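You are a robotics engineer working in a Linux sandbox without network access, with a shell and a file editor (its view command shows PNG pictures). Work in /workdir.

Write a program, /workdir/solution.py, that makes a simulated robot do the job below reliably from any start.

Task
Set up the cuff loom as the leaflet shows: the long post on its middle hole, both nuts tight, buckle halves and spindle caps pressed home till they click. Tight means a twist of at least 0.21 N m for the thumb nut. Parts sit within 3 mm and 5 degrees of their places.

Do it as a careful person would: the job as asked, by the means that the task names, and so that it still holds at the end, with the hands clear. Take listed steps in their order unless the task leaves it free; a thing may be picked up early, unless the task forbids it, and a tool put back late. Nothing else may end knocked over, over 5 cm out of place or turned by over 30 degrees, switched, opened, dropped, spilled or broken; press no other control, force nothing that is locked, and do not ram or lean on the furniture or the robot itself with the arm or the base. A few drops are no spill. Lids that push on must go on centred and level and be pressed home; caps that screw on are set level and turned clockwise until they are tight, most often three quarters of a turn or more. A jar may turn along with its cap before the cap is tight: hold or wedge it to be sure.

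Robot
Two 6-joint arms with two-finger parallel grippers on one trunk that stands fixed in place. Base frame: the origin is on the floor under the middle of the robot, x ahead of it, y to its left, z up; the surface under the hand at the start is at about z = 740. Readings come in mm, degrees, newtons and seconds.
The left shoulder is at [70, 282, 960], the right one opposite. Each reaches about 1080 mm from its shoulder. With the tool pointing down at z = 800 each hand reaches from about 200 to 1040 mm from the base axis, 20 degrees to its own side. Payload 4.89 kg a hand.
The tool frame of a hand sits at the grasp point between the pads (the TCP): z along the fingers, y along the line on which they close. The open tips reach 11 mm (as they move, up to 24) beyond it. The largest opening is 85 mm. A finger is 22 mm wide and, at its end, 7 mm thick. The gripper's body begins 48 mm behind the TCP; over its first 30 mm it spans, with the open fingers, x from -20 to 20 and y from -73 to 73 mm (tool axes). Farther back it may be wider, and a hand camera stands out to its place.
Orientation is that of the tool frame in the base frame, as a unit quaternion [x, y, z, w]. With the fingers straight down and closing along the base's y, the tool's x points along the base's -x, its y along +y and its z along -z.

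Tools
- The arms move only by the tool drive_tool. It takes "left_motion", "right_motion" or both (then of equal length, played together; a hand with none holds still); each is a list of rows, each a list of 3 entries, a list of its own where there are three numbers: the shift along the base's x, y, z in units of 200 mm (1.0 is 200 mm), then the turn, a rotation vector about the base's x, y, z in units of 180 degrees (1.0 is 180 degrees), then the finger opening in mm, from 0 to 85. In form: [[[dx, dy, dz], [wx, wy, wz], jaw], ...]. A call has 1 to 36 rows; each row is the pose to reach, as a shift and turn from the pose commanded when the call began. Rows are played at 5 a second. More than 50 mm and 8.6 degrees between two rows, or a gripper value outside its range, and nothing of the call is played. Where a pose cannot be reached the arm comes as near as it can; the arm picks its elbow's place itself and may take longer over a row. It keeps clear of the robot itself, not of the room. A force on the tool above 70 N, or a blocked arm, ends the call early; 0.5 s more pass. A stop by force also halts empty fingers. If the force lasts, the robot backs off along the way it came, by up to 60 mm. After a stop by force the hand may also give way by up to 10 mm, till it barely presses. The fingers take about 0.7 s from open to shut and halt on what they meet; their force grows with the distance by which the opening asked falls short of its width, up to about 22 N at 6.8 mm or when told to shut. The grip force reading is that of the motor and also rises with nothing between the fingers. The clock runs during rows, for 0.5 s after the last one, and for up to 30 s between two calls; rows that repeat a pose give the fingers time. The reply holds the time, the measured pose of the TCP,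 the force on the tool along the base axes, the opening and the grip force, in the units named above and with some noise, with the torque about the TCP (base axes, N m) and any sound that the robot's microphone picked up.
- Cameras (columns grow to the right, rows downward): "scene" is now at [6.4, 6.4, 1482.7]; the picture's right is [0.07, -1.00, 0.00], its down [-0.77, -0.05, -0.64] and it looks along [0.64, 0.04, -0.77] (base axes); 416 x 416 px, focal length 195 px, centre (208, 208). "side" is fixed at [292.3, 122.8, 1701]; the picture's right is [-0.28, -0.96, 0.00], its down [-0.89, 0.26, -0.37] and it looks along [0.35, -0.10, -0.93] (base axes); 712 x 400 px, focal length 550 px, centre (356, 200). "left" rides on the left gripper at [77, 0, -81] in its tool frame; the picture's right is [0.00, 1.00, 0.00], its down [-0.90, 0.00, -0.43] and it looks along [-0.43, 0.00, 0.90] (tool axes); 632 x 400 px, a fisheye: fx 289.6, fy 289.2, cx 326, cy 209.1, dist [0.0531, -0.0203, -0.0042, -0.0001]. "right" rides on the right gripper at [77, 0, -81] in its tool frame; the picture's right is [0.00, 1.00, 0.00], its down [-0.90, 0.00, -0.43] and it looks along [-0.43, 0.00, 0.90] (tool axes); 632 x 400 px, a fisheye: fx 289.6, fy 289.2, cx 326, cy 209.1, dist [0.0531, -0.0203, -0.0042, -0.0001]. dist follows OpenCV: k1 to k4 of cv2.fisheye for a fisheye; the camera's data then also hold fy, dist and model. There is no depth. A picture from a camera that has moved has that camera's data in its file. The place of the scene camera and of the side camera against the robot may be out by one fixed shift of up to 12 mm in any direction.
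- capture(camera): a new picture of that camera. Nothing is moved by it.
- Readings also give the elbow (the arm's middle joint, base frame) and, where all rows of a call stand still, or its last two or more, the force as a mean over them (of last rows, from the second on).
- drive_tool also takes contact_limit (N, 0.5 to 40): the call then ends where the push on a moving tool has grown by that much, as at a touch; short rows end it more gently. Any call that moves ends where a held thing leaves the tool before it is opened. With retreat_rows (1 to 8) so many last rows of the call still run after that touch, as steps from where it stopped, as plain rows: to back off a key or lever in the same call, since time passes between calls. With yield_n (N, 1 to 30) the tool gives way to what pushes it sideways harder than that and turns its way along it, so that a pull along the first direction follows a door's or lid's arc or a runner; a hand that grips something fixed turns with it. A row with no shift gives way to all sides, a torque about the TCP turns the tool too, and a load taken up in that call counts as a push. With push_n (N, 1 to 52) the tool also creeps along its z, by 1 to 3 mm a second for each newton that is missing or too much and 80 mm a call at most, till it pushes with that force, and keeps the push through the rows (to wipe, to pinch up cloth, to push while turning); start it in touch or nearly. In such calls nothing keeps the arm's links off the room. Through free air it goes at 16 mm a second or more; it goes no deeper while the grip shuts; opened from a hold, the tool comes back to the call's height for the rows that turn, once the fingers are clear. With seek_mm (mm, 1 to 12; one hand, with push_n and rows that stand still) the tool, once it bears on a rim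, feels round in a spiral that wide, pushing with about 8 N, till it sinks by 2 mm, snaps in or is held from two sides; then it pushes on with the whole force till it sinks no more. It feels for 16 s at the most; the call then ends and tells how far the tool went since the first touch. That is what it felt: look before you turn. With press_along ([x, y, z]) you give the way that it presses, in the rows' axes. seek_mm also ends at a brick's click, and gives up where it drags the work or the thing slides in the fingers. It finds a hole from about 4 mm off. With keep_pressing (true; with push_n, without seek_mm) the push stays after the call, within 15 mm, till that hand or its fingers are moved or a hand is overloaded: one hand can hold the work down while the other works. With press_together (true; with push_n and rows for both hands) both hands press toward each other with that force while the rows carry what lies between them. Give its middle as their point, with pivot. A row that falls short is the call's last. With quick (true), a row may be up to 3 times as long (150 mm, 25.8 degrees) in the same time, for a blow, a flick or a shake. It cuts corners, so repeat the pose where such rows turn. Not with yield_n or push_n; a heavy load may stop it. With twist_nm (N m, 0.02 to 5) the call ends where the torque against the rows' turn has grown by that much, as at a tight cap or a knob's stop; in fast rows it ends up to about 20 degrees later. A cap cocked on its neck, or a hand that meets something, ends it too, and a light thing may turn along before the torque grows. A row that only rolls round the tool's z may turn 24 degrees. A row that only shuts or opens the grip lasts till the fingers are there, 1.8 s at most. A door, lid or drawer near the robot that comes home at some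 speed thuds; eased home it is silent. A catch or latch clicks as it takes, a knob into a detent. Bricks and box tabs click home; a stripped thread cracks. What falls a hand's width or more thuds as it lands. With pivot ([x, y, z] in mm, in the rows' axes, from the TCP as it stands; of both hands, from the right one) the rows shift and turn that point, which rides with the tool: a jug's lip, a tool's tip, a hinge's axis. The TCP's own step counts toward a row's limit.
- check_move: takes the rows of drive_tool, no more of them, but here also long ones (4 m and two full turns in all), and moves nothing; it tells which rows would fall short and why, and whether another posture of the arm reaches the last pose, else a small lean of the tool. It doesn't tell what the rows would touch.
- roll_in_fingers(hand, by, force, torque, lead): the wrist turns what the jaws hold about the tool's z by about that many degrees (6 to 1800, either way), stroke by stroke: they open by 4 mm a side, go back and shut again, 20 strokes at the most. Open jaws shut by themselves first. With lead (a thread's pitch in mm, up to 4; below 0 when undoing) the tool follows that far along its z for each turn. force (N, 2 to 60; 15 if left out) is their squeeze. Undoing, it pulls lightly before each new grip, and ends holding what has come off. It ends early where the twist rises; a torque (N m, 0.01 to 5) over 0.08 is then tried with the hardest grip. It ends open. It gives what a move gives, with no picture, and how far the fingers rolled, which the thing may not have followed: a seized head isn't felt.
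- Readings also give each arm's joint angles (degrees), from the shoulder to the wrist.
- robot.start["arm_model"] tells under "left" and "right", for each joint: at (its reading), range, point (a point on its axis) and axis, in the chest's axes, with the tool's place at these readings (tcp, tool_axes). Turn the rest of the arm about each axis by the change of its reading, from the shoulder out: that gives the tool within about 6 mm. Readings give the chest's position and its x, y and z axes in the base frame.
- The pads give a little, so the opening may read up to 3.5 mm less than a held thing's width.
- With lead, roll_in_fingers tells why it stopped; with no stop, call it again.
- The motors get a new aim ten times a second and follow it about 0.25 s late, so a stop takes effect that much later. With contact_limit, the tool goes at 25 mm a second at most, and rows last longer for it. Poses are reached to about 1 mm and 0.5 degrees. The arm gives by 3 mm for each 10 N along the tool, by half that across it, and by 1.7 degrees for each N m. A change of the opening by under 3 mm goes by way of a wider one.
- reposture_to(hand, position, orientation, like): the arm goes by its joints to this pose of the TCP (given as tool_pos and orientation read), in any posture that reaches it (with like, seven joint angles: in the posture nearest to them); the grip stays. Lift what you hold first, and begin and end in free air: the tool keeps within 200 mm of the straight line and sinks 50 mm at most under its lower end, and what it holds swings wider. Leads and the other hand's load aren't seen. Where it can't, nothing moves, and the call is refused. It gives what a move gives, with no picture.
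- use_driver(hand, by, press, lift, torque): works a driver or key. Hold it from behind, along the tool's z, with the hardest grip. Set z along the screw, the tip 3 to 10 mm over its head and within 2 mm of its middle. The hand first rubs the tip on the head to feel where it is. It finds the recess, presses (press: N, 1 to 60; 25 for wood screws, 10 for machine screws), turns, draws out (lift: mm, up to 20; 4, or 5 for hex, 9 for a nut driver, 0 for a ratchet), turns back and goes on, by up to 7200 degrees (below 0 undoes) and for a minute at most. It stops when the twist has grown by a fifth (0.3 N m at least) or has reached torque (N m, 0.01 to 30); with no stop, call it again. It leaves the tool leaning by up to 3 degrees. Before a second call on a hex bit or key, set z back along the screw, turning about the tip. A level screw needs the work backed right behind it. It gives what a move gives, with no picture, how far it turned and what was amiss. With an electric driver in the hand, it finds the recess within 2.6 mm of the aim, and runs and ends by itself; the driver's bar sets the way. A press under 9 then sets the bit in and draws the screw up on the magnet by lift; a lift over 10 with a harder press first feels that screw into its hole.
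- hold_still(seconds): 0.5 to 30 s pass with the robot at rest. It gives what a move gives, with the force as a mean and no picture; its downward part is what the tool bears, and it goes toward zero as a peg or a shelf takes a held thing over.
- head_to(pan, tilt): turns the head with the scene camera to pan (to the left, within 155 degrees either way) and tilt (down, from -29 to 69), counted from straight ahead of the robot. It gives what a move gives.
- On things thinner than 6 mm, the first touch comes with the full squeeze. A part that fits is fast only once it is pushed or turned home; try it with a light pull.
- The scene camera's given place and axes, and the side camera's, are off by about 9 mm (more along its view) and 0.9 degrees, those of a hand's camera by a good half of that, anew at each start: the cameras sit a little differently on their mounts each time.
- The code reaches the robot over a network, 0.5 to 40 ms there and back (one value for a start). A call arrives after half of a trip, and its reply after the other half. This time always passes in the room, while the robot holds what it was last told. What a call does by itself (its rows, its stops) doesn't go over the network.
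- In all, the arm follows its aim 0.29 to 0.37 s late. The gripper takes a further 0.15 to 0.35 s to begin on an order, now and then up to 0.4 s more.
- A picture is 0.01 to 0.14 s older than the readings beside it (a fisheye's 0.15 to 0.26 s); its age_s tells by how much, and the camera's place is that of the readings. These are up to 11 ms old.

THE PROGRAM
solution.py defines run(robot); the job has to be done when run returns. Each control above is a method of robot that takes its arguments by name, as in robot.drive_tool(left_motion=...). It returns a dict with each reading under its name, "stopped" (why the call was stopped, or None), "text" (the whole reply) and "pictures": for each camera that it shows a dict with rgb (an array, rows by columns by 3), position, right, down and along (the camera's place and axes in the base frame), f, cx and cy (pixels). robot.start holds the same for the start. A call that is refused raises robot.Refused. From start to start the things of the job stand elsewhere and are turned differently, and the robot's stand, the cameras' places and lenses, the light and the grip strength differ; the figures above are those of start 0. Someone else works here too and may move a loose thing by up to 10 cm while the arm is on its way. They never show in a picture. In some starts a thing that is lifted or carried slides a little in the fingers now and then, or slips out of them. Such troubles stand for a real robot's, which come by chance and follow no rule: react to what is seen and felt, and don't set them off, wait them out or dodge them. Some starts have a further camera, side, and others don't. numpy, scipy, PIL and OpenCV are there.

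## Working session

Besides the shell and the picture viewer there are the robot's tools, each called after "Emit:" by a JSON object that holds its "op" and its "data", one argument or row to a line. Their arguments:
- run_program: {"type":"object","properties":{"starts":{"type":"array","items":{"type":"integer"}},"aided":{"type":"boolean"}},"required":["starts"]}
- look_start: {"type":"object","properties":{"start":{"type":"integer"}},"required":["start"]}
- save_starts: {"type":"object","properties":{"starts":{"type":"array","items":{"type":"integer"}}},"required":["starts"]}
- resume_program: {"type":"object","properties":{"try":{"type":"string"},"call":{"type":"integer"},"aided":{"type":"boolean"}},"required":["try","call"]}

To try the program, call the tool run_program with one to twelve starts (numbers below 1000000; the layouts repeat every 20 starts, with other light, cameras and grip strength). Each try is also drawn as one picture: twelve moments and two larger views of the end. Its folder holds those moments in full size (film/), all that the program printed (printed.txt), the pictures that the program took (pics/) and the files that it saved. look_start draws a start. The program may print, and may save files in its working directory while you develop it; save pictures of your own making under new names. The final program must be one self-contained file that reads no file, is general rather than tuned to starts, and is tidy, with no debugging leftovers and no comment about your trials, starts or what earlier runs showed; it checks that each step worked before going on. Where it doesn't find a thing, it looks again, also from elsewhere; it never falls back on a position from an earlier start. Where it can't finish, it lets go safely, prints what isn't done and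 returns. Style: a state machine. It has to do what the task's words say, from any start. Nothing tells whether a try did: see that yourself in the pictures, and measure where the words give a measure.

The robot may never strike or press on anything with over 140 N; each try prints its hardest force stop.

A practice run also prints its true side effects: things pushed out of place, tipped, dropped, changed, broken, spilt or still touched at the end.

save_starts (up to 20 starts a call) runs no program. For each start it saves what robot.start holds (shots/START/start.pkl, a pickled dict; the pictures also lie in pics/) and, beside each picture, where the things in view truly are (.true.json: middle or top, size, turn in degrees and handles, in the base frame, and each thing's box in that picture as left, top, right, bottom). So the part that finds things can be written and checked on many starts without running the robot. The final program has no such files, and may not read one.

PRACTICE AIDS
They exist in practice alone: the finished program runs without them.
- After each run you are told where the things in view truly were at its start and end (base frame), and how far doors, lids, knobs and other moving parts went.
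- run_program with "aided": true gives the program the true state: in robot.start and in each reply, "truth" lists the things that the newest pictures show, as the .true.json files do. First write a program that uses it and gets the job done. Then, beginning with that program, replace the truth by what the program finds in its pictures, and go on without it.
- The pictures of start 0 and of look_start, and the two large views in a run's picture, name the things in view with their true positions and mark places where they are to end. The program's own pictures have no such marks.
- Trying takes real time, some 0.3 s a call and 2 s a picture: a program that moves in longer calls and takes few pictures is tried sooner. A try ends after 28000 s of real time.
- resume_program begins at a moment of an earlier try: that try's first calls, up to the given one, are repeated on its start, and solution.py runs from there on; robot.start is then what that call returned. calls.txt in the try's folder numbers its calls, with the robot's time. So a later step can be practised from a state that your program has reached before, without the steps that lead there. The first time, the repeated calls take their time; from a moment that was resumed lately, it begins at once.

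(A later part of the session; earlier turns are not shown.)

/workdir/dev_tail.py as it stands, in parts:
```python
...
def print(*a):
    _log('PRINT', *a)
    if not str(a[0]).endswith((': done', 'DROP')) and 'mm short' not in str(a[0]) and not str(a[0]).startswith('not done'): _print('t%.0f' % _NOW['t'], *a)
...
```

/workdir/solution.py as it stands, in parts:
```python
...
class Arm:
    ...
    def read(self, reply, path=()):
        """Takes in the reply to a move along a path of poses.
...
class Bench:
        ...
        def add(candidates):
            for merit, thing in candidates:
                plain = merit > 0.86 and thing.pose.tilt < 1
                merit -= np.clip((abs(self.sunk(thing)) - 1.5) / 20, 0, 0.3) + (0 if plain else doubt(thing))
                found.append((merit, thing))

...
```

```bash
cd /workdir && sed -n 1000,1480p solution.py
```

```text
        for view in showing(views, thing.middle, 520):
            merit, pose = settle([view], thing.kind, centred([view], thing.kind, thing.pose))
            if merit > 0.7:
                pairs.append((view, thing))
                sightings.append((Edges(view, thing.kind.shape, pose, 2), unknowns[thing]))
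    everything = [*unknowns.values(), *{id(view.mount): view.mount for view in views}.values()]
    for reach in (12, 3, 2, 2) if pairs else ():
        if reach == 2:
            sightings = [(Edges(view, *thing.body, reach, [t.body for t in things if t is not thing]),
                          unknowns[thing]) for view, thing in pairs]
        solve(sightings, everything, reach)
        for thing in things:
            thing.pose = unknowns[thing].pose


# ----------------------------------------------------------------------------- heights

CLEAR = TABLE + 100  # A height above the loom and all its parts.
BLOCKED = 60.0  # The cost of a pose at which the hand would touch something.


class Relief:
    """How high things stand over each spot of the table, once for each margin round them."""

    CELL, MARGINS, COSTS = 1.5, (0, 1, 3, 5, 8), (BLOCKED, 12, 5, 2, 0.7, 0)
    GRID = np.dstack(np.broadcast_arrays(*np.meshgrid(*(np.arange(*ends, 1.5) for ends in AREA.T)), TABLE))

    def __init__(self, bodies, ground=0.0):
        heights = (self.GRID[..., 2] + ground).astype(np.float32)
        solids = [pose(solid[3]) for shape, pose in bodies for solid in shape.solids]
        for corners in sorted(solids, key=lambda corners: corners[:, 2].max()):
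            cv2.fillConvexPoly(heights, cv2.convexHull(self.cells(corners)), float(corners[:, 2].max()))
        self.heights = np.dstack([cv2.dilate(heights, disc(margin)) for margin in self.MARGINS])

    def cells(self, points):
        cells = np.round((points[..., :2] - AREA[0]) / self.CELL)
        return np.clip(cells, 0, np.subtract(self.GRID.shape[1::-1], 1)).astype(np.int32)

    def under(self, points):
        cells = self.cells(points)
        return self.heights[cells[..., 1], cells[..., 0]]

    def gaps(self, points):
        """For each margin, by how much the points stay above everything."""
        return (points[..., 2:] - self.under(points)).min(-2)

    def cost(self, points):
        gaps = self.gaps(points)
        return self.COSTS[(gaps > 0.7).sum()] + max(0.0, -gaps[0])


# ----------------------------------------------------------------------------- a dropped spindle

class SpindleFinder:
    """Finds a spindle, which has no colour of its own, by its outline in views of one spot."""

    REACH, MARGIN = 120, 80
    # One side of the outline: point (along the axis, across the line of sight, toward the eye),
    # tangent and weight. Edges that run on beyond the ends count against it.
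    SIDE = np.array([(x, 4, 0, 1, 0, 0, 1) for x in (-34, -28, -13, -5, 3, 11, 19, 27, 34)]
                    + [(x, 1.5, 0, 0, 1, 0, 1.5) for x in (-37.5, 37.5)]
                    + [(x, 4, 0, 1, 0, 0, -1) for x in (-44, 44)]
                    + [(-21.5 + 2 * np.sign(z), 9 * y, 9 * z, 0, -z, y, 1.5)
                       for y, z, _ in np.roll(circle(0, 0, 0, 1, 12), 2, 0)[:5].round(2)])
    OUTLINE = np.vstack([SIDE, SIDE * (1, -1, 1, 1, -1, 1, 1)])

    def __init__(self, views, spot, others):
        self.views, self.spot, self.others = views, spot, others
        self.low, self.relief = spot[:2] - self.REACH - self.MARGIN, Relief(others)
        self.maps, self.random = [self.new_edges(view) for view in views], np.random.default_rng(0)

    def new_edges(self, view):
        """The edges of grey things in a view, as cast on the table, without those of known things."""
        size = 2 * (self.REACH + self.MARGIN)
        edges = edge_map([view], self.low, self.low + size, TABLE, 1.0, faint=3.0)[:size, :size].copy()
        for shape, pose in near(self.others, self.spot, size / 2):
            for point in view.on_level(view.project(pose(Edges(view, shape, pose, 1).points)), TABLE):
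                cv2.circle(edges, np.round(point[:2] - self.low).astype(int).tolist(), 3, (0, 0), -1)
        grid = np.dstack(np.broadcast_arrays(*np.meshgrid(*(self.low[:, None] + np.arange(size))), TABLE))
        colour = view.sample(view.colour, view.project(grid))
        grey = (np.ptp(colour, axis=2) < 0.22 * colour.max(2)) & (colour.max(2) > 65)
        return edges @ (1, 1j) * cv2.dilate(grey.astype(np.uint8), np.ones((5, 5)))

    def best(self, middles, axes):
        """The one of these spindles whose outline the views bear out best, as (evidence, middle, axis)."""
        evidence = np.zeros(len(middles))
        for view, edges in zip(self.views, self.maps):
            eye = view.camera.p
            side = unit(np.cross(axes, middles - eye))
            frames = np.stack([axes, side, np.cross(axes, side)], 1)
            rays, tangents = (middles - eye)[:, None] + self.OUTLINE[:, :3] @ frames, self.OUTLINE[:, 3:6] @ frames
            slopes = rays[..., :2] / rays[..., 2:]
            x, y = np.clip(eye[:2] + slopes * (TABLE - eye[2]) - self.low + 0.5, 0, len(edges) - 1).astype(int).T
            along = (tangents[..., :2] - slopes * tangents[..., 2:]) @ (1, -1j)
            met = -(edges[y, x].T * along ** 2 / (np.abs(along) ** 2 + 1e-3)).real.reshape(len(middles), 2, -1)
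            evidence += (0.7 * met.min(1) + 0.3 * met.mean(1)) @ self.SIDE[:, 6] / self.SIDE[:, 6].clip(0).sum()
        i = evidence.argmax()
        return evidence[i] / len(self.views), middles[i], axes[i]

    def resting(self, cell, upright):
        """The best of many spindles that lie or stand at random on whatever is in a cell."""
        count = 600 if upright else 1200
        axes = unit(self.random.normal(size=(count, 3)) * (1, 1, 0.2) + 1000 * upright * UP)
        middles = self.spot + np.c_[cell + self.random.uniform(-10, 10, (count, 2)), np.zeros(count)]
        underside = middles[:, None] + np.linspace(-36, 36, 6)[:, None] * axes[:, None]
        underside[..., 2] -= (1.5,) if upright else (4, 9, 4, 4, 4, 4)
        return self.best(middles - self.relief.gaps(underside)[:, :1] * UP, axes)

    def refined(self, middle, axis):
        """Tries ever smaller changes, and between them slides and reversals along the axis."""
        for size in (0.5, 0, 1, 0, 1, 0.5, 0, 0.5, 0.25, 0.25):
            shifts, slides, turns = self.random.normal(size=(3, 300, 3)) * np.sign(np.arange(300))[:, None]
            middles = middle + size * shifts * (1, 1, 4) + (4 * size or 20) * slides[:, :1] * axis
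            axes = unit(axis + size * turns * (0.05, 0.05, 0.15)) * (1 if size else np.copysign(1, turns[:, :1] + 1e-9))
            evidence, middle, axis = self.best(middles, axes)
        return evidence, Thing(SPINDLE, Pose(aligned(axis), middle - SPINDLE.shape.middle[2] * axis))

    def candidates(self):
        """Spindles that rest on something, as (merit, thing)."""
        cells, guessed, found = list(product(range(-self.REACH, self.REACH + 1, 20), repeat=2)), [], []
        for upright, count in ((False, 27), (True, 12)):
            starts = best_first(self.resting(cell, upright) for cell in cells)[:count]
            guessed += ranked(self.refined(*start[1:]) for start in starts)[:count // 3]
        for evidence, thing in guessed:
            share, thing.pose = settle(self.views, SPINDLE, thing.pose, self.others, (3, 3, 3, 4, 4, 4), (3, 2, 2))
            if self.relief.gaps(thing.pose(SPINDLE.shape.points))[0] > -6:
                found.append((1.2 * evidence + 0.6 * share, Thing(SPINDLE, SPINDLE.plainest(thing.pose))))
        return found


# ----------------------------------------------------------------------------- arms

ARM_LENGTH, WRIST_ASIDE, WRIST_LENGTH, HAND_LENGTH = 807.0, 133.0, 100.0, 242.0
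WRIST_RANGE, MOST_LEAN = 163.0, 62.0
TRUNK = 250.0  # Hand and wrist keep this far ahead of the trunk.
GIVE = 0.15  # How far the arm gives for each newton across the tool; along it, twice as far.


class Fault(Exception):
    """Something didn't go as it should; the message says what."""


class Arm:
    """One arm with its camera: its last readings, the pose it was last told (aim), ways to move."""

    def __init__(self, robot, side):
        self.robot, self.side = robot, side
        self.sign = 1.0 if side == "left" else -1.0
        self.shoulder = np.array([70.0, 282.0 * self.sign, 960.0])
        self.base = np.array([60.0, 420.0 * self.sign, 960.0])
        self.mount = Unknown(MOUNT, MOUNT_SPREAD, MOUNT)
        self.read(robot.start)
        self.jaw, self.held_width = min(self.width, 85.0), None

    def read(self, reply, path=()):
        """Takes in the reply to a move along a path of poses.

        The aim is where the path ended or was cut short, unless the unloaded tool is far from it.
        """
        self.text, self.stopped, self.width = reply["text"], reply.get("stopped"), reply[f"{self.side}_width"]
        self.pose = Pose(Rotation.from_quat(reply[f"{self.side}_orientation"]).as_matrix(),
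                         reply[f"{self.side}_tool_pos"])
        self.time, self.force, along = reply["time_s"], np.array(reply[f"{self.side}_force"]), self.pose.R[:, 2]
        self.aim = self.pose.shifted(-GIVE * (self.force + along * (self.force @ along)))
        if path and "row's line" in self.text:
            i = max(1, np.argmin([distance(pose.p, self.aim.p) for pose in path]))
            way = unit(path[i].p - path[i - 1].p)
            told = path[i].shifted(way * ((self.aim.p - path[i].p) @ way))
        elif path and not self.stopped:
            told = path[-1]
        else:
            return
        shift, twist = self.aim.p - told.p, turn_vector(self.aim.R @ told.R.T)
        if np.linalg.norm(shift) < 3.5 and np.linalg.norm(twist) < 2:
            self.aim = Pose(turn(0.15 * twist) @ told.R, told.p + 0.15 * shift)

    def view(self, reply=None):
        reply = reply or self.robot.capture(camera=self.side)
        return View(reply["pictures"][self.side], self.pose, self.width, self.mount)

    def drive(self, steps, **options):
        """Plays (pose, opening) steps in as many calls as they need. Tells if one was stopped."""
        for first in range(0, len(steps), 36):
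            part, start = steps[first:first + 36], self.aim
            rows = [[((pose.p - start.p) / 200).tolist(), (turn_vector(pose.R @ start.R.T) / 180).tolist(),
                     float(jaw)] for pose, jaw in part]
            reply = self.robot.drive_tool(**{f"{self.side}_motion": rows}, **options)
            self.read(reply, [] if "push_n" in options else [start] + [pose for pose, _ in part])
            self.jaw = part[-1][1]
            if self.held_width and (self.width < self.held_width - 5 or "left the tool" in self.text):
                self.held_width = None
                raise Fault("the part slipped out of the fingers")
            if "out of reach" in self.text:
                raise Fault(f"the {self.side} hand can't reach that far")
            if self.stopped:
                if not options:
                    raise Fault(f"the {self.side} hand was stopped: {self.stopped}")
                return True
        return False

    def wrist(self, pose):
        """About how far the last joint stands from its middle at this pose."""
        return wrap(facing(pose) - 180 - heading(pose.p - HAND_LENGTH * pose.R[:, 2] - self.shoulder))

    def stretch(self, pose):
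        """How far upper arm and forearm are stretched at a pose, as a share of their length."""
        wrist = pose.p - HAND_LENGTH * pose.R[:, 2] - self.base
        sine, cosine = unit([pose.R[:, 2] @ unit(wrist * (1, 1, 0)), -pose.R[2, 2]])
        out = np.sqrt(max(wrist[:2] @ wrist[:2] - WRIST_ASIDE ** 2, 0))
        return np.hypot(out - WRIST_LENGTH * cosine, wrist[2] - WRIST_LENGTH * sine) / ARM_LENGTH

    def strain(self, pose, swing=0.0):
        """How awkward it is to work at a pose and to rise from it; infinite if it can't be done."""
        lean, stretches = 180 - pose.tilt, [self.stretch(pose.shifted(z * UP)) for z in (0, 100)]
        wrist = (abs(self.wrist(pose)) + swing + lean / 2) / WRIST_RANGE
        cramp = TRUNK / max(1.0, min(pose.p[0], pose([0, 0, -HAND_LENGTH])[0]))
        if max(*stretches, 0.24 / min(stretches), wrist, cramp, lean / MOST_LEAN) > 1:
            return np.inf
        return 3 * max(stretches) ** 6 + wrist ** 4 + 8 * cramp ** 10 + max(0.0, -self.sign * pose.p[1] - 100) / 100

    def within_reach(self, pose):
        """A pose drawn toward the arm's base as far as need be."""
        while self.stretch(pose) > 1:
            pose = pose.shifted(5 * unit((self.base - pose.p) * (1, 1, 0)))
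        return pose

    def line(self, start, end, jaw, step=40.0, twist=8.0):
        """Steps along a straight line, turning the way that keeps the wrist within its range."""
        shift, spin = end.p - start.p, wrap(facing(end) - facing(start))
        spin += 360 * round((self.wrist(end) - self.wrist(start) + wrap(
            heading(end.p - self.shoulder) - heading(start.p - self.shoulder)) - spin) / 360)
        lean = turn_vector(start.R.T @ turn(-spin * UP) @ end.R)
        angle = abs(spin) + np.linalg.norm(lean)
        count = int(max(1, np.ceil(np.linalg.norm(shift) / step), np.ceil(angle / twist)))
        return [(Pose(turn(spin * t * UP) @ start.R @ turn(lean * t), start.p + shift * t), jaw)
                for t in np.arange(1, count + 1) / count]

    def move(self, *targets, jaw=None, step=40.0, twist=8.0, rest=1, **options):
        """Goes through poses, each with the step given or as (pose, its own step)."""
        jaw, steps, at = self.jaw if jaw is None else jaw, [], self.aim
        for target in targets:
            pose, length = target if isinstance(target, tuple) else (target, step)
            steps += self.line(at, pose, jaw, length, twist)
            at = pose
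        return self.drive(steps + steps[-1:] * rest, **options)

    def travel(self, goal, jaw=None):
        """Goes to a pose at the higher of both ends' levels, crossing and turning near the robot."""
        def corner(pose, x):
            point = np.array([x, pose.p[1], level])
            swing = heading(point - self.shoulder) - heading(pose.p - self.shoulder)
            return self.within_reach(Pose(turn(swing * UP) @ pose.R, point))
        start = self.aim
        level = max(start.p[2], goal.p[2]) + 25 * distance(start.R[2], goal.R[2])
        lean = max(np.hypot(*pose.R[:2, 2]) for pose in (start, goal))
        x = max(min(start.p[0], goal.p[0]), 290 + HAND_LENGTH * lean)
        self.move(corner(start, start.p[0]), corner(start, x), corner(goal, x), corner(goal, goal.p[0]), goal,
                  jaw=jaw, step=30 if self.held_width else 40, rest=2)

    def rise(self, height):
        self.move(self.within_reach(self.aim.at_height(max(height, self.aim.p[2]))), step=20)

    def grip(self, jaw):
        self.held_width = None
        self.drive([(self.aim, jaw)])

    def park(self):
        goal = pointing_down((430, 540 * self.sign, 1000), 180)
        if distance(self.aim.p, goal.p) > 20:
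            self.travel(goal)


# ----------------------------------------------------------------------------- the table

GROUPS = ((SHORT_POST, LONG_POST), (ORANGE,), (GREEN,), (TONGUE, SOCKET), (NUT, NUT), (CAP, CAP))


class Bench:
    """What is known of the things on the table, and ways to look at them."""

    def __init__(self, arms):
        self.arms, self.loose, self.mounted = arms, [], []
        self.bed = self.block = self.clutter = self.busy = self.first = None

    def bodies(self, *without):
        things = (*self.loose, *self.mounted, self.block, self.bed)
        return [thing.body for thing in things if thing and thing not in without]

    def use(self, arm):
        """Makes room for an arm."""
        for other in self.arms:
            if other is not arm:
                other.park()

    def overview(self, x=600.0):
        """Pictures of the whole table from high up."""
        views = []
        for arm in self.arms:
            self.use(arm)
            for y in (150, 440):
                arm.travel(arm.within_reach(pointing_down((x, y * arm.sign, 1030), 90 * arm.sign)),
                           jaw=None if arm.held_width else 85)
                views.append(arm.view())
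        return views

    def circle(self, arm, point, stations):
        """Pictures of a point from stations round it, each (yaw, height, distance back)."""
        self.use(arm)
        views = []
        for yaw, z, back in stations:
            pose = pointing_down((*point[:2], z), yaw)
            arm.travel(arm.within_reach(pose.shifted(-back * pose.R[:, 0])), jaw=85)
            views.append(arm.view())
        return views

    def look_round(self, spot, visit):
        """Pictures of a spot from high enough to touch nothing that may stand there."""
        arm = cheapest((distance(arm.base[:2], spot[:2]) + 0.3 * distance(arm.aim.p, spot), arm)
                       for arm in self.arms)[1]
        point = np.clip(spot[:2], (340, -560), (780, 560))
        swing, back = ((60, 20), (90, -35), (35, 70))[visit % 3]
        return self.circle(arm, point, ((180 - swing, 925, 10), (180, 925, back), (180 + swing, 925, 10)))

    def pick_out(self, views, groups, least, calibrated=True):
        """The best candidates for the parts of each group."""
        things = []
        for group in groups:
            wanted, others = list(group), [thing.body for thing in things]
            for merit, thing in standing(views, list(dict.fromkeys(group)), others, calibrated):
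                if merit > least and thing.kind in wanted:
                    wanted.remove(thing.kind)
                    things.append(thing)
        return things

    def survey(self, views):
        """Calibrates both cameras on parts seen from far and near, and finds the bed and the parts."""
        self.loose, self.bed, self.block = [], None, None
        views = views + self.overview()
        anchors, close = self.pick_out(views, GROUPS[:4], 0.62, calibrated=False), []
        if not anchors:
            raise Fault("none of the parts is in sight")
        for arm in self.arms[::-1]:
            anchor = cheapest((distance(thing.middle[:2], (520, 200 * arm.sign)) - 6 * thing.kind.shape.middle[2],
                               thing) for thing in anchors)[1]
            close += [(view, anchor) for view in
                      self.circle(arm, anchor.middle, ((180, 930, 60), (105, 860, 15), (255, 860, 15)))]
        views = views + [view for view, _ in close]
        calibrate(views, anchors)
        if any(likeness([view], anchor.kind, anchor.pose) < 0.7 for view, anchor in close):
            raise Fault("the close pictures don't show the parts where the overview did")
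        self.loose = self.pick_out(views, GROUPS, 0.68)
        calibrate(views, self.loose)
        if not self.find_bed(views):
            raise Fault("the bed isn't in sight")
        self.find_block(views)
        self.find_clutter(views)
        self.first = views, self.bodies()

    def move_bed(self, pose):
        for thing in self.mounted:
            thing.pose = pose @ self.bed.pose.inv() @ thing.pose
        self.bed = self.bed or Thing(BED, pose)
        self.bed.pose = pose

    def find_bed(self, views, others=()):
        """Looks for the bed all over the table. Tells whether it was found."""
        pose, share = bed_in(views, [*self.bodies(self.bed, *self.mounted), *others])
        if share > 0.55:
            self.move_bed(pose)
        return share > 0.55

    def check_bed(self, views, others=(), may_slide=False):
        """Measures the bed again where it was, or slid along its length. Tells whether it's still there."""
        fits, others = [], [*self.bodies(self.bed, *self.mounted), *others]
        for slide in range(-24, 25, 8) if may_slide else (0,):
            shift = slide * self.bed.pose.R[:, 0]
            on_it = [(thing.kind.shape, thing.pose.shifted(shift)) for thing in self.mounted]
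            pose, share = fit(views, BED.shape, self.bed.pose.shifted(shift), (1.5, 1.5, 0, 0, 0, 0.4), (5, 3, 2),
                              others=others + on_it)
            fits.append((share - 0.03 * bool(slide), pose))
        share, pose = best_first(fits)[0]
        if share > 0.5:
            self.move_bed(pose)
        return share > 0.5

    def find_block(self, views):
        """The block is the wooden thing near the bed in which two spindles stand."""
        best, others = 0.9, self.bodies()
        for merit, block in standing(views, [BLOCK], others):
            seeing = showing(views, block.middle) or views
            fits = [settle(seeing, SPINDLE, block.pose @ place, others, (1, 1, 0, 0, 0, 0), (3, 2))
                    for place in IN_BLOCK]
            merit += np.mean([share for share, _ in fits]) - distance(block.middle, self.bed.middle) / 1000
            if merit > best:
                best, self.block, spindles = merit, block, [Thing(SPINDLE, pose) for _, pose in fits]
        if self.block:
            self.loose += spindles
        return bool(self.block)

    def find_clutter(self, views):
        """Notes where there are other things: where no picture shows the bare table, and how busy it looks."""
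        bare, rough, seen = np.transpose([
            [view.sample(mask.astype(np.float32), view.project(Relief.GRID))
             for mask in (*view.masks("table"), *view.masks("rough"), view.clear)] for view in views], (1, 0, 2, 3))
        unknown = Relief(self.bodies()).heights[..., -1] <= TABLE
        covered = cv2.medianBlur((bare.max(0) < 0.5).astype(np.uint8), 9)
        self.clutter = Relief([], 40.0 * unknown * covered)
        self.busy = cv2.GaussianBlur(rough.sum(0) * unknown / (seen.sum(0) + 0.1), (0, 0), 12)

    def refresh(self, views, fallen):
        """Finds again the loose parts that a fallen one has struck aside."""
        for thing in self.loose:
            seeing, others = showing(views, thing.middle)[:3], self.bodies(thing)
            if (seeing and thing is not fallen and thing.kind is not SPINDLE
                    and distance(thing.middle, fallen.middle) < 150
                    and likeness(seeing, thing.kind, thing.pose, others) < 0.7):
                moved = [found.pose for merit, found in standing(views, [thing.kind], others)
                         if merit > 0.72 and distance(found.middle, thing.middle) < 80]
                thing.pose = moved[0] if moved else thing.pose

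    def sunk(self, thing):
        """How deep a part would be in the table or in something fixed; below 0 if it would float."""
        points = thing.pose(thing.kind.shape.points)
        fixed, loose = ([shape.depth(pose.inv()(points)) for shape, pose in bodies]
                        for bodies in (self.bodies(*self.loose), [other.body for other in self.loose]))
        return max(TABLE - points[:, 2].min(), *fixed, *np.minimum(loose, 0))

    def in_holes(self):
        """The poses in which a spindle may stand or lean in the free holes of the block and the bed."""
        holes = [self.bed.pose @ Pose.flat(x, y, 4) for x, y in TAB_HOLES.values()]
        holes += [self.block.pose @ place for place in IN_BLOCK] if self.block else []
        return [hole.turned(lean, hole([0, 0, 5])) for hole, lean in product(holes, [0 * UP, *circle(0, 0, 0, 6, 6)])
                if all(distance(hole.p, thing.pose.p) > 10 for thing in self.loose + self.mounted)]

    def candidates(self, views, kind, spot, hints, was_seen):
        """Where views of a spot, or of the whole table, may show a missing part, as (merit, thing).

        It may be at one of the hinted poses. Elsewhere it must rest on something, and a part that
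        was seen in the survey is hardly a thing that has lain there since then.
        """
        def doubt(thing):
            seeing = showing(first_views, thing.middle)[:3] if was_seen and kind is not SPINDLE else []
            old = likeness(seeing, kind, thing.pose, near(first_bodies, thing.middle, 60)) if seeing else 0
            return max(0.0, old - 0.2) + 0.5 * self.busy[tuple(self.clutter.cells(thing.middle)[::-1])]

        def add(candidates):
            for merit, thing in candidates:
                plain = merit > 0.86 and thing.pose.tilt < 1
                merit -= np.clip((abs(self.sunk(thing)) - 1.5) / 20, 0, 0.3) + (0 if plain else doubt(thing))
                found.append((merit, thing))

        (first_views, first_bodies), others, found = self.first, self.bodies(), []
        hints = hints + self.in_holes() if kind is SPINDLE else hints
        for hint, (spread, handicap) in product(hints, (((1, 1, 3, 1, 1, 1), 0), (ANYHOW, 0.06))):
            seeing = showing(views, hint.p, 450)[:3]
            if seeing:
                merit, pose = settle(seeing, kind, hint, others, spread, (5, 3, 2, 2), Pose(p=hint.p))
                found.append((merit - handicap, Thing(kind, kind.plainest(pose))))
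        if kind is not SPINDLE:
            add(standing(views, [kind], others, rests=RESTS[:2]))
            add(tumbled(views, kind, others, doubt) if all(merit < 0.85 for merit, _ in found) else ())
        elif spot is not None:
            add(SpindleFinder(views, spot, others).candidates())
        return ranked(found)


# ----------------------------------------------------------------------------- the leaflet

TOUCH = 4.0  # The push that counts as a touch.
SWING, PITCH = 45.0, 1.25  # Half a stroke on a nut, and its thread.
SNUG, TIGHT, TIGHTEST = 0.12, 0.245, 0.32  # Twists on a nut (N m): seated, least accepted, first asked.
DETOUR = 20.0  # The cost of setting a part down to take it anew.
MOST_TRIES, MOST_FAULTS = 24, 14  # For one grip, and for one job.
PATIENCE = 2700.0  # The time (s) after which a missing part is given up.


class Job:
    """One part to mount, at `place` on the part of the job `base`, or on the bed.

    It goes there along `way` (its own axes), with its point `tip` entering `entry` before, and is
    pushed home with `force`.
```

```bash
cd /workdir && sed -n 1510,1961p solution.py
```

```text
    offsets = np.array(list(product(np.arange(-4, 4.1, 0.25), repeat=2)))
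    odds = -2 * np.log1p((offsets ** 2).sum(1))
    for miss in misses:
        odds -= 3 * np.exp(-2 * ((offsets - miss) ** 2).sum(1))
    return offsets[odds.argmax()]


# ----------------------------------------------------------------------------- planning

class Planner:
    """Chooses how to take a part, how to bring it to its place, and where to set it down."""

    def __init__(self, bench):
        self.bench, self.failed = bench, []

    def home(self, job):
        """Where a job's part is to go."""
        return (job.base.thing if job.base else self.bench.bed).pose @ job.place

    def cost(self, arm, tool, hold, relief, swing=0.0):
        """How bad a tool pose is: for the arm, for things nearby, and for tall things far out."""
        strain = arm.strain(tool, swing)
        if np.isinf(strain):
            return strain
        hand = tool(hand_points(hold.width, hold.opening))
        outward = (1 + tool.R[0, 0] + 10 * max(0.0, -tool.R[0, 2])) * np.interp(tool.p[0], (550, 750), (0.2, 2))
        failed = sum(distance(tool.p, other.p) < 10 and distance(tool.R, other.R) < 0.6 for other in self.failed)
        return strain + relief.cost(hand) + min(self.bench.clutter.cost(hand), 16) / 2 + outward + 15 * failed

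    def placing(self, job, arm, hold, in_hand, part):
        """The best tool pose that brings a part held so to its place, as (cost, pose)."""
        relief = Relief(self.bench.bodies(part, job.base and job.base.thing))
        turns, swing = (job.kind.turns[::18], SWING) if job.kind is NUT else (job.kind.turns, 0.0)
        tools = [self.home(job) @ spin @ in_hand.inv() for spin in turns]
        return cheapest((self.cost(arm, tool, hold, relief, swing), tool) for tool in tools)

    def taking(self, job, part, arms):
        """The best way to take a part, as (cost, arm, tool pose, hold)."""
        kind, relief, plans = part.kind, Relief(self.bench.bodies(part)), []
        for arm, hold in product(arms, kind.holds):
            onward = min(self.placing(job, arm, hold, hold.grasp.inv(), part)[0], DETOUR) + hold.penalty
            for spin in kind.turns:
                tool = part.pose @ spin @ hold.grasp
                plans.append((self.cost(arm, tool, hold, relief) + onward, arm, tool, hold))
        best = cheapest(plans)
        if best[0] > DETOUR + 10:
            own = Relief([part.body])
            for hold in kind.odd_holds(part.pose):
                if DETOUR + hold.penalty > best[0]:
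                    break
                tool = part.pose @ hold.grasp
                onward = DETOUR + hold.penalty + own.cost(tool(hand_points(hold.width, hold.opening, False)))
                for arm in arms if onward < best[0] else ():
                    best = cheapest((best, (self.cost(arm, tool, hold, relief) + onward, arm, tool, hold)))
        return best

    def setting_down(self, job, arm, hold, in_hand, part):
        """The tool pose that stands a held part most upright on a free spot that both arms reach."""
        relief, corners = Relief(self.bench.bodies(part)), part.kind.shape.corners
        hand, leans = hand_points(hold.width, hold.opening), []
        for lean in range(-45, 61, 3):
            tool = pointing_down((0, 0, 0), 0) @ Pose(turn([0, lean, 0]))
            bottom = (tool @ in_hand)(corners)[:, 2].min()
            fall = max(0.0, bottom - tool(hand)[:, 2].min() + 1)
            leans.append((part.kind.plainest(tool @ in_hand).tilt + abs(lean) / 10 + fall + fall ** 2 / 4,
                          tool.at_height(TABLE - bottom + fall)))
        tool = cheapest(leans)[1]
        tool = tool.shifted(-(tool @ in_hand)(part.kind.shape.middle) * (1, 1, 0))
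        taken = np.maximum(relief.heights[..., 0], self.bench.clutter.heights[..., 0]) > TABLE
        room = cv2.distanceTransform((~taken).astype(np.uint8), cv2.DIST_L2, 3) * Relief.CELL - part.kind.shape.radius
        spots = np.array(list(product(range(340, 720, 20), range(-300, 301, 20), (0,))), float)
        x, y = relief.cells(spots).T
        costs = 400 / np.clip(room[y, x], 0.1, 70) + (spots[:, 1] / 120) ** 2
        options = []
        for i, yaw in product(np.argsort(costs)[:25], range(0, 360, 20)):
            pose = Pose.flat(*spots[i], yaw) @ tool
            astray = 0.0 if part.kind.is_round else abs(wrap((pose @ in_hand).yaw - self.home(job).yaw)) / 90
            if part.kind is SPINDLE:  # Should it topple, it is best taken up lying crosswise.
                astray = 8 * abs(pose.R[1, 1])
            options.append((costs[i] + astray + self.cost(arm, pose, hold, relief), pose))
        return cheapest(options)[1]


# ----------------------------------------------------------------------------- the state machine

class Worker:
    """Each state is a method that returns the next one.

    survey -> choose -> locate -> pick -> carry -> aim -> approach -> feel -> press -> (fasten)
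           -> release -> check -> choose ... -> finish

    A part that doesn't enter goes by withdraw back to carry, and one that is held badly goes to
    set_down. A Fault in any state leads to recover, and from there to set_down or search.
    """

    def __init__(self, robot):
        self.robot, self.arms = robot, [Arm(robot, "left"), Arm(robot, "right")]
        self.bench, self.jobs = Bench(self.arms), leaflet()
        self.planner, self.arm = Planner(self.bench), self.arms[0]
        self.first_views = [arm.view(robot.start) for arm in self.arms]
        self.job = self.part = self.hold = self.in_hand = None
        self.hints, self.leads, self.searched, self.sweeps, self.misses = [], [], [], [], []
        self.faults = self.tries = 0

    def run(self):
        state = self.survey
        while state and self.faults < MOST_FAULTS + 4:
            try:
                state = state()
            except (Fault, self.robot.Refused, ValueError, cv2.error) as fault:
                print(f"{self.job.name if self.job else 'survey'}: {fault}")
                self.faults += 1
                state = self.recover
        for job in self.jobs:
            if not job.thing:
                print(f"not done: {job.name}")

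    # Helpers.

    def hover(self, tool, part):
        """The pose above a tool pose from which a part is seen well."""
        height = max(CLEAR + 25, part.corners[:, 2].max() + 85)
        return self.arm.within_reach(pointing_down((*tool.p[:2], height), facing(tool)))

    def carrying(self, tool):
        """The pose above a tool pose at which the hand and its part clear everything."""
        points = np.vstack([self.in_hand(self.job.kind.shape.corners), hand_points(self.hold.width, self.hold.opening)])
        return tool.shifted((CLEAR - tool(points)[:, 2].min()) * UP)

    def gap(self):
        """From the held part's tip to its place: how far along the part's way, and across it."""
        job, home = self.job, self.planner.home(self.job)
        return job.axes @ home.R.T @ (home(job.tip) - (self.arm.pose @ self.in_hand)(job.tip))

    def along(self, *gap):
        """The shift in the base frame for one along and across the part's way."""
        return self.planner.home(self.job).R @ self.job.axes[:len(gap)].T @ gap

    def measure(self, view, thing, others=()):
        """Measures a mounted part within the play that it has. Gives the merit."""
        if thing.kind is SPINDLE:
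            spread, frame = (0.2, 0.2, 0, 1.5, 1.5, 0), Pose(p=thing.pose([0, 0, 7]))
        else:
            spread, frame = (1, 1, 0, 0, 0, 1), None
        merit, thing.pose = settle([view], thing.kind, thing.pose, [*self.bench.bodies(thing), *others],
                                   spread, frame=frame)
        return merit

    def measure_held(self, view):
        """Measures the part between the pads. If it has slid, it has done so in their plane.

        A spindle shows so little of itself that it is taken to have slid only on strong evidence.
        """
        tool, kind, others = self.arm.pose, self.job.kind, self.bench.bodies()
        pads = tool @ Pose(p=(0, 0, tip_reach(self.hold.width) - 10))
        enough, handicap = (0.62, 0.1) if kind is SPINDLE and not self.tries else (0.88, 0.04)
        fits = [settle([view], kind, tool @ self.in_hand, others, (2, 0.3, 0.5, 0, 0, 0.3), frame=pads)]
        for drop, lean in product((0, -4, 4, 9), (0, -7, 7, -16, 16)) if fits[0][0] < enough else ():
            start = (tool @ self.in_hand).turned(lean * tool.R[:, 1], pads.p).shifted(-drop * UP)
            merit, pose = settle([view], kind, start, others, (4, 0.3, 4, 0, 6, 0.3), (6, 3, 2, 2), pads)
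            fits.append((merit - handicap, pose))
        merit, self.part.pose = best_first(fits)[0]
        self.in_hand = tool.inv() @ self.part.pose
        return merit

    def seek(self):
        """Lets the held part feel round for its hole."""
        self.arm.drive([(self.arm.aim, 0)], push_n=self.job.force, seek_mm=4, press_along=self.along(1).tolist())

    def tug(self):
        """Tells by a light pull whether the held part has latched."""
        held = self.arm.move(self.arm.aim.shifted(self.along(-5)), step=0.5, contact_limit=TOUCH)
        return held and "pop" not in self.arm.text

    def lose(self, spot=None):
        """Begins a search for the job's part, at the spot where it was last."""
        if self.part in self.bench.loose:
            self.bench.loose.remove(self.part)
        self.hints = [self.part.pose] if self.part else []
        spot = self.bench.bed.middle if spot is None else spot
        self.part, self.searched, self.sweeps = None, [], [600, 450, 720]
        self.leads = [(1.0, spot), (0.62, None), (0.7, spot), (0.5, None), (0.48, None)]
        self.leads += [(0.47 - distance(other, spot) / 2e4, np.array(other))
                       for other in product((380, 560, 740), range(-450, 451, 180), (TABLE,))]
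        return self.search

    def visits(self, spot):
        """How often this search has looked round a spot."""
        return 0 if spot is None else sum(distance(spot[:2], other[:2]) < 40 for other in self.searched)

    # The states.

    def survey(self):
        views, self.first_views = self.first_views, []
        self.bench.survey(views)
        return self.choose

    def choose(self):
        """Takes up the next job, with the handiest of the parts for it."""
        self.job = next((job for job in self.jobs if not job.thing), None)
        if not self.job:
            return self.finish
        parts = [thing for thing in self.bench.loose if thing.kind is self.job.kind]
        if self.part not in parts:
            if not parts:
                return self.lose()
            self.part = cheapest((self.planner.taking(self.job, part, self.arms)[0], part) for part in parts)[1]
        return self.locate

    def search(self):
        """Follows the most promising lead to a missing part: a spot to look round, or the whole table."""
        bench, kind = self.bench, self.job.kind
        promises = [promise - 0.15 * self.visits(spot) for promise, spot in self.leads]
        if max(promises, default=0) < 0.33 or max(arm.time for arm in self.arms) > PATIENCE:
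            print(f"{self.job.name}: the {kind.name} is nowhere to be seen")
            return self.finish
        spot = self.leads.pop(np.argmax(promises))[1]
        visits = self.visits(spot)
        views = bench.overview(self.sweeps.pop(0)) if spot is None else bench.look_round(spot, visits)
        self.searched += [] if spot is None else [spot]
        bench.check_bed(views, may_slide=True) or bench.find_bed(views)
        if kind is SPINDLE and not bench.block and bench.find_block(views):
            return self.choose
        hints = [self.planner.home(self.job), *self.hints]
        for merit, thing in bench.candidates(views, kind, spot, hints, was_seen=bool(self.hints)):
            if spot is not None and distance(thing.middle[:2], spot[:2]) < 70 and merit > 0.72 - 0.06 * visits:
                self.part = thing
                bench.loose.append(thing)
                bench.refresh(views, thing)
                return self.choose
            self.leads.append((merit, thing.middle))
        return self.search

    def locate(self):
        """Looks at the part from close above."""
        part, kind = self.part, self.part.kind
        cost, self.arm, tool, self.hold = self.planner.taking(self.job, part, self.arms)
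        if np.isinf(cost):
            raise Fault("neither hand reaches the part")
        self.bench.use(self.arm)
        self.arm.travel(self.hover(tool, part), jaw=min(self.hold.opening + 16, 85))
        view, others = self.arm.view(), self.bench.bodies(part)
        fits = [settle([view], kind, part.pose, others)]
        if kind is SPINDLE:
            merit, pose = settle([view], kind, part.pose, others, (4, 4, 1, 4, 4, 4), (7, 4, 2, 2))
            fits.append((merit - 0.2, pose))
        else:
            fits.append(settle([view], kind, centred([view], kind, part.pose, others), others))
        merit, pose = best_first(fits)[0]
        if merit < (0.4 if kind is SPINDLE else max(0.5, 0.68 - 0.03 * self.faults)):
            self.planner.failed.append(tool)
            raise Fault("the part isn't where it was")
        part.pose = kind.plainest(pose)
        return self.pick

    def pick(self):
        """Grips the part and lifts it."""
        arm, part, failed = self.arm, self.part, self.planner.failed
        cost, _, tool, hold = self.planner.taking(self.job, part, [arm])
        if np.isinf(cost):
            return self.locate
        failed.append(tool)
        arm.move(tool.at_height(arm.aim.p[2]), jaw=hold.opening)
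        if arm.move(tool, step=4, contact_limit=TOUCH) and arm.pose.p[2] > tool.p[2] + 2:
            raise Fault("the fingers met something on their way to the part")
        arm.grip(0)
        if not hold.narrowest < arm.width < hold.width + 4.5:
            raise Fault(f"the fingers closed to {arm.width:.0f} mm, not on the part")
        error = arm.pose.inv() @ tool
        self.in_hand = Pose(turn(turn_vector(error.R) * (0, 1, 0)), error.p * (1, 0, 1)) @ hold.grasp.inv()
        self.hold, self.misses, self.tries, arm.held_width = hold, [], 0, arm.width
        self.bench.loose.remove(part)
        failed.pop()
        short, *across = self.gap()
        skew = turn_vector(self.planner.home(self.job).R.T @ part.pose.R) * (1, 1, not part.kind.is_round)
        if -10 < short < self.job.entry - 3 and np.hypot(*across) < 3 and np.linalg.norm(skew) < 10:
            return self.press
        arm.rise(self.carrying(arm.aim).p[2])
        return self.carry if hold.direct else self.set_down

    def carry(self):
        """Brings the part to where the camera sees both it and its place."""
        kind = self.job.kind
        cost, tool = self.planner.placing(self.job, self.arm, self.hold, self.in_hand, self.part)
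        if cost >= BLOCKED:
            return self.set_down
        back = 60 if kind.material == "blue" else 45 if kind.is_round else 0
        self.arm.travel(self.arm.within_reach(self.carrying(tool.shifted(-back * tool.R[:, 0]))))
        return self.aim

    def aim(self):
        """Measures the part in the hand, the bed, and what the part goes on."""
        job, bench, view, before = self.job, self.bench, self.arm.view(), self.in_hand
        if self.measure_held(view) < (0.35 if job.kind is SPINDLE else 0.5):
            raise Fault("the part isn't held as it should be")
        if distance(self.in_hand(job.tip), before(job.tip)) > 2:
            self.misses = []
        if not bench.check_bed([view], [self.part.body], may_slide=self.tries + self.faults > 0):
            self.tries += 6
            if self.tries < MOST_TRIES and (bench.find_bed([view], [self.part.body])
                                            or bench.find_bed(bench.overview())):
                bench.use(self.arm)
                return self.carry
            raise Fault("the bed isn't where it was")
        if job.base:
            self.measure(view, job.base.thing, [self.part.body])
        return self.approach

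    def approach(self):
        """Brings the part to just before the mouth of its place."""
        arm, job, home = self.arm, self.job, self.planner.home(self.job)
        tool = cheapest((distance(pose.R, arm.aim.R), pose)
                        for pose in (home @ spin @ self.in_hand.inv() for spin in job.kind.turns))[1]
        back, ready = (tool.shifted(self.along(-job.entry - gap)) for gap in (9, 3.5))
        arm.move(back.at_height(max(arm.aim.p[2], back.p[2])))
        if arm.move(back, (ready, 2), step=5, contact_limit=TOUCH) and self.gap()[0] > job.entry + 3:
            return self.withdraw
        return self.feel

    def feel(self):
        """Tries with a light touch whether the part enters, each time at the likeliest spot."""
        arm, job = self.arm, self.job
        start = arm.aim.shifted(self.along(*0.8 * (self.gap() + (-job.entry - 3, *likeliest(self.misses)))))
        touched = arm.move((start, 3), start.shifted(self.along(9.5)), step=1.5, rest=0, contact_limit=TOUCH)
        if touched and job.kind is SPINDLE and (self.tries % 3 == 2 or self.gap()[0] < job.entry - 3.5):
            self.seek()
        short, *across = self.gap()
        if short < job.entry - 3.5 or "snap" in arm.text:
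            return self.press
        self.misses.append(-np.array(across))
        if self.tries % 6 == 5:
            return self.withdraw
        self.tries += 1
        arm.move(arm.aim.shifted(self.along(min(short - job.entry, 0) - 3)), step=2)
        return self.feel

    def press(self):
        """Pushes the part home. If it should click and doesn't, it must stand a tug, or bear a second time."""
        arm, job, clicked = self.arm, self.job, "snap" in self.arm.text
        for more in (0, 2, 4):
            rest = max(self.gap()[0], 0)
            near_home, beyond = (arm.aim.shifted(self.along(way)) for way in (max(rest - 3, 0), rest + 5))
            touched = arm.move((near_home, 3), beyond, step=1.5, contact_limit=job.force + more)
            clicked |= "snap" in arm.text
            home = (touched or -arm.force @ self.along(1) > TOUCH) and self.gap()[0] < job.slack
            if not touched:
                arm.move(arm.pose)
            if job.clicks:
                home = clicked or home and (more > 0 if job.kind is CAP else self.tug())
            if home:
                return self.fasten if job.kind is NUT else self.release
            if job.kind is SPINDLE and not more and self.gap()[0] > job.slack:
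                self.seek()
        print(f"{job.name}: stopped {self.gap()[0]:.1f} mm short of its place")
        return self.withdraw

    def withdraw(self):
        """Takes the part back out, to measure everything again."""
        arm = self.arm
        arm.move(arm.aim.shifted(self.along(min(self.gap()[0] - self.job.entry, 0) - 6)), step=3)
        arm.rise(self.carrying(arm.aim).p[2])
        self.tries += 6 - self.tries % 6
        if self.tries >= MOST_TRIES:
            raise Fault("it doesn't go on")
        return self.carry

    def fasten(self):
        """Runs the nut down stroke by stroke, then twists it tight, asking less where the fingers slip."""
        arm, home, wide, narrow, torque = self.arm, self.planner.home(self.job), 38, 26, TIGHTEST
        yaw = facing(arm.aim) + wrap(home.yaw - facing(arm.aim), 180)
        z = home.p[2] + min(self.gap()[0], 0)
        arm.grip(wide)
        for _ in range(16):
            height = max(z, TABLE + BED_TOP + FOOT) + NUT.holds[0].grasp.p[2]
            first = pointing_down((*home.p[:2], height), yaw + SWING)
            arm.move(first, jaw=wide)
            rolls = [arm.aim @ Pose.flat(0, 0, 0, angle) for angle in np.linspace(0, 2 * SWING, 5)]
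            stroke = [(pose, narrow) for pose in rolls + rolls[-1:]]
            stroke += [(pose, wide) for pose in rolls[::-1] + rolls[:1]]
            z -= 3 * 2 * SWING / 360 * PITCH
            if arm.drive(3 * stroke, twist_nm=SNUG):
                arm.grip(wide)
                arm.move(first)
                arm.read(self.robot.roll_in_fingers(hand=arm.side, by=80, lead=PITCH, torque=torque))
                arm.jaw, torque = arm.width, max(torque - 0.025, TIGHT)
                if "torque asked" in (arm.stopped or ""):
                    arm.grip(self.hold.opening)
                    arm.move(pointing_down(arm.aim.p, yaw))
                    return self.release
        raise Fault("the nut doesn't get tight")

    def release(self):
        """Lets go of the part in its place, and rises to look at it."""
        arm, job, part = self.arm, self.job, self.part
        part.pose, self.in_hand = self.planner.home(job), None
        if job.kind is NUT:
            part.pose = part.pose.at_height(TABLE + BED_TOP + FOOT)
        arm.grip(self.hold.opening)
        above = self.hover(arm.aim, part)
        arm.move((arm.aim.shifted(30 * UP), 10), arm.aim.at_height(above.p[2]), above, rest=2)
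        return self.check

    def check(self):
        """Looks whether the part has stayed in its place."""
        part, before = self.part, self.part.middle
        merit = self.measure(self.arm.view(), part)
        if merit < (0.4 if part.kind is SPINDLE else 0.55) or distance(part.middle, before) > 3:
            raise Fault("the part isn't in its place")
        print(f"{self.job.name}: done")
        self.job.thing, self.faults, self.planner.failed = part, 0, []
        self.bench.mounted.append(part)
        return self.choose

    def set_down(self):
        """Stands the part on a free spot, to take it anew."""
        arm, part = self.arm, self.part
        tool = self.planner.setting_down(self.job, arm, self.hold, self.in_hand, part)
        self.planner.failed.append(tool)
        arm.travel(self.carrying(tool))
        self.measure_held(arm.view())
        arm.move((tool.shifted(6 * UP), 4), tool.shifted(-12 * UP), step=1.5, contact_limit=3)
        self.planner.failed.pop()
        part.pose, self.in_hand, arm.held_width = arm.pose @ self.in_hand, None, None
        arm.drive([(arm.aim, jaw) for jaw in np.linspace(arm.width, self.hold.opening + 6, 5)])
        arm.rise(CLEAR + 50)
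        self.faults += 1
        return self.lose(part.middle) if self.faults < MOST_FAULTS else self.finish

    def recover(self):
        """Gets the hand free after a fault, and goes on from what is known."""
        arm = self.arm
        arm.read(self.robot.hold_still(seconds=0.5))
        if not self.job:
            return self.survey if self.faults < MOST_FAULTS and not self.jobs[0].thing else None
        if arm.held_width:
            arm.rise(self.carrying(arm.aim).p[2])
            return self.set_down
        spot = arm.pose.p if self.in_hand or not self.part else self.part.middle
        self.in_hand = None
        arm.grip(min(arm.width + 12, 85))
        arm.rise(CLEAR + 50)
        return self.lose(spot) if self.faults < MOST_FAULTS else self.finish

    def finish(self):
        """Takes both hands away."""
        self.job = None
        for arm in self.arms:
            arm.park()


def run(robot):
    Worker(robot).run()
```

```bash
cd /workdir && cmp solution.py solution_031.py && echo same; grep -n -i -E "open\(|pickle|truth|\.json|imwrite|debug|trial|start [0-9]" solution.py; python3 - <<'E'
import ast,re,collections
s=open('solution.py').read(); t=ast.parse(s)
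words=collections.Counter(re.findall(r'[A-Za-z_]\w*',s))
names=set()
for n in ast.walk(t):
    if isinstance(n,(ast.FunctionDef,ast.ClassDef)): names.add(n.name)
    elif isinstance(n,ast.Name) and isinstance(n.ctx,ast.Store): names.add(n.id)
    elif isinstance(n,ast.Attribute) and isinstance(n.ctx,ast.Store): names.add(n.attr)
print("used once:",[n for n in names if words[n]==1])
E
```

```text
same
used once: ['__call__', '__matmul__']
```

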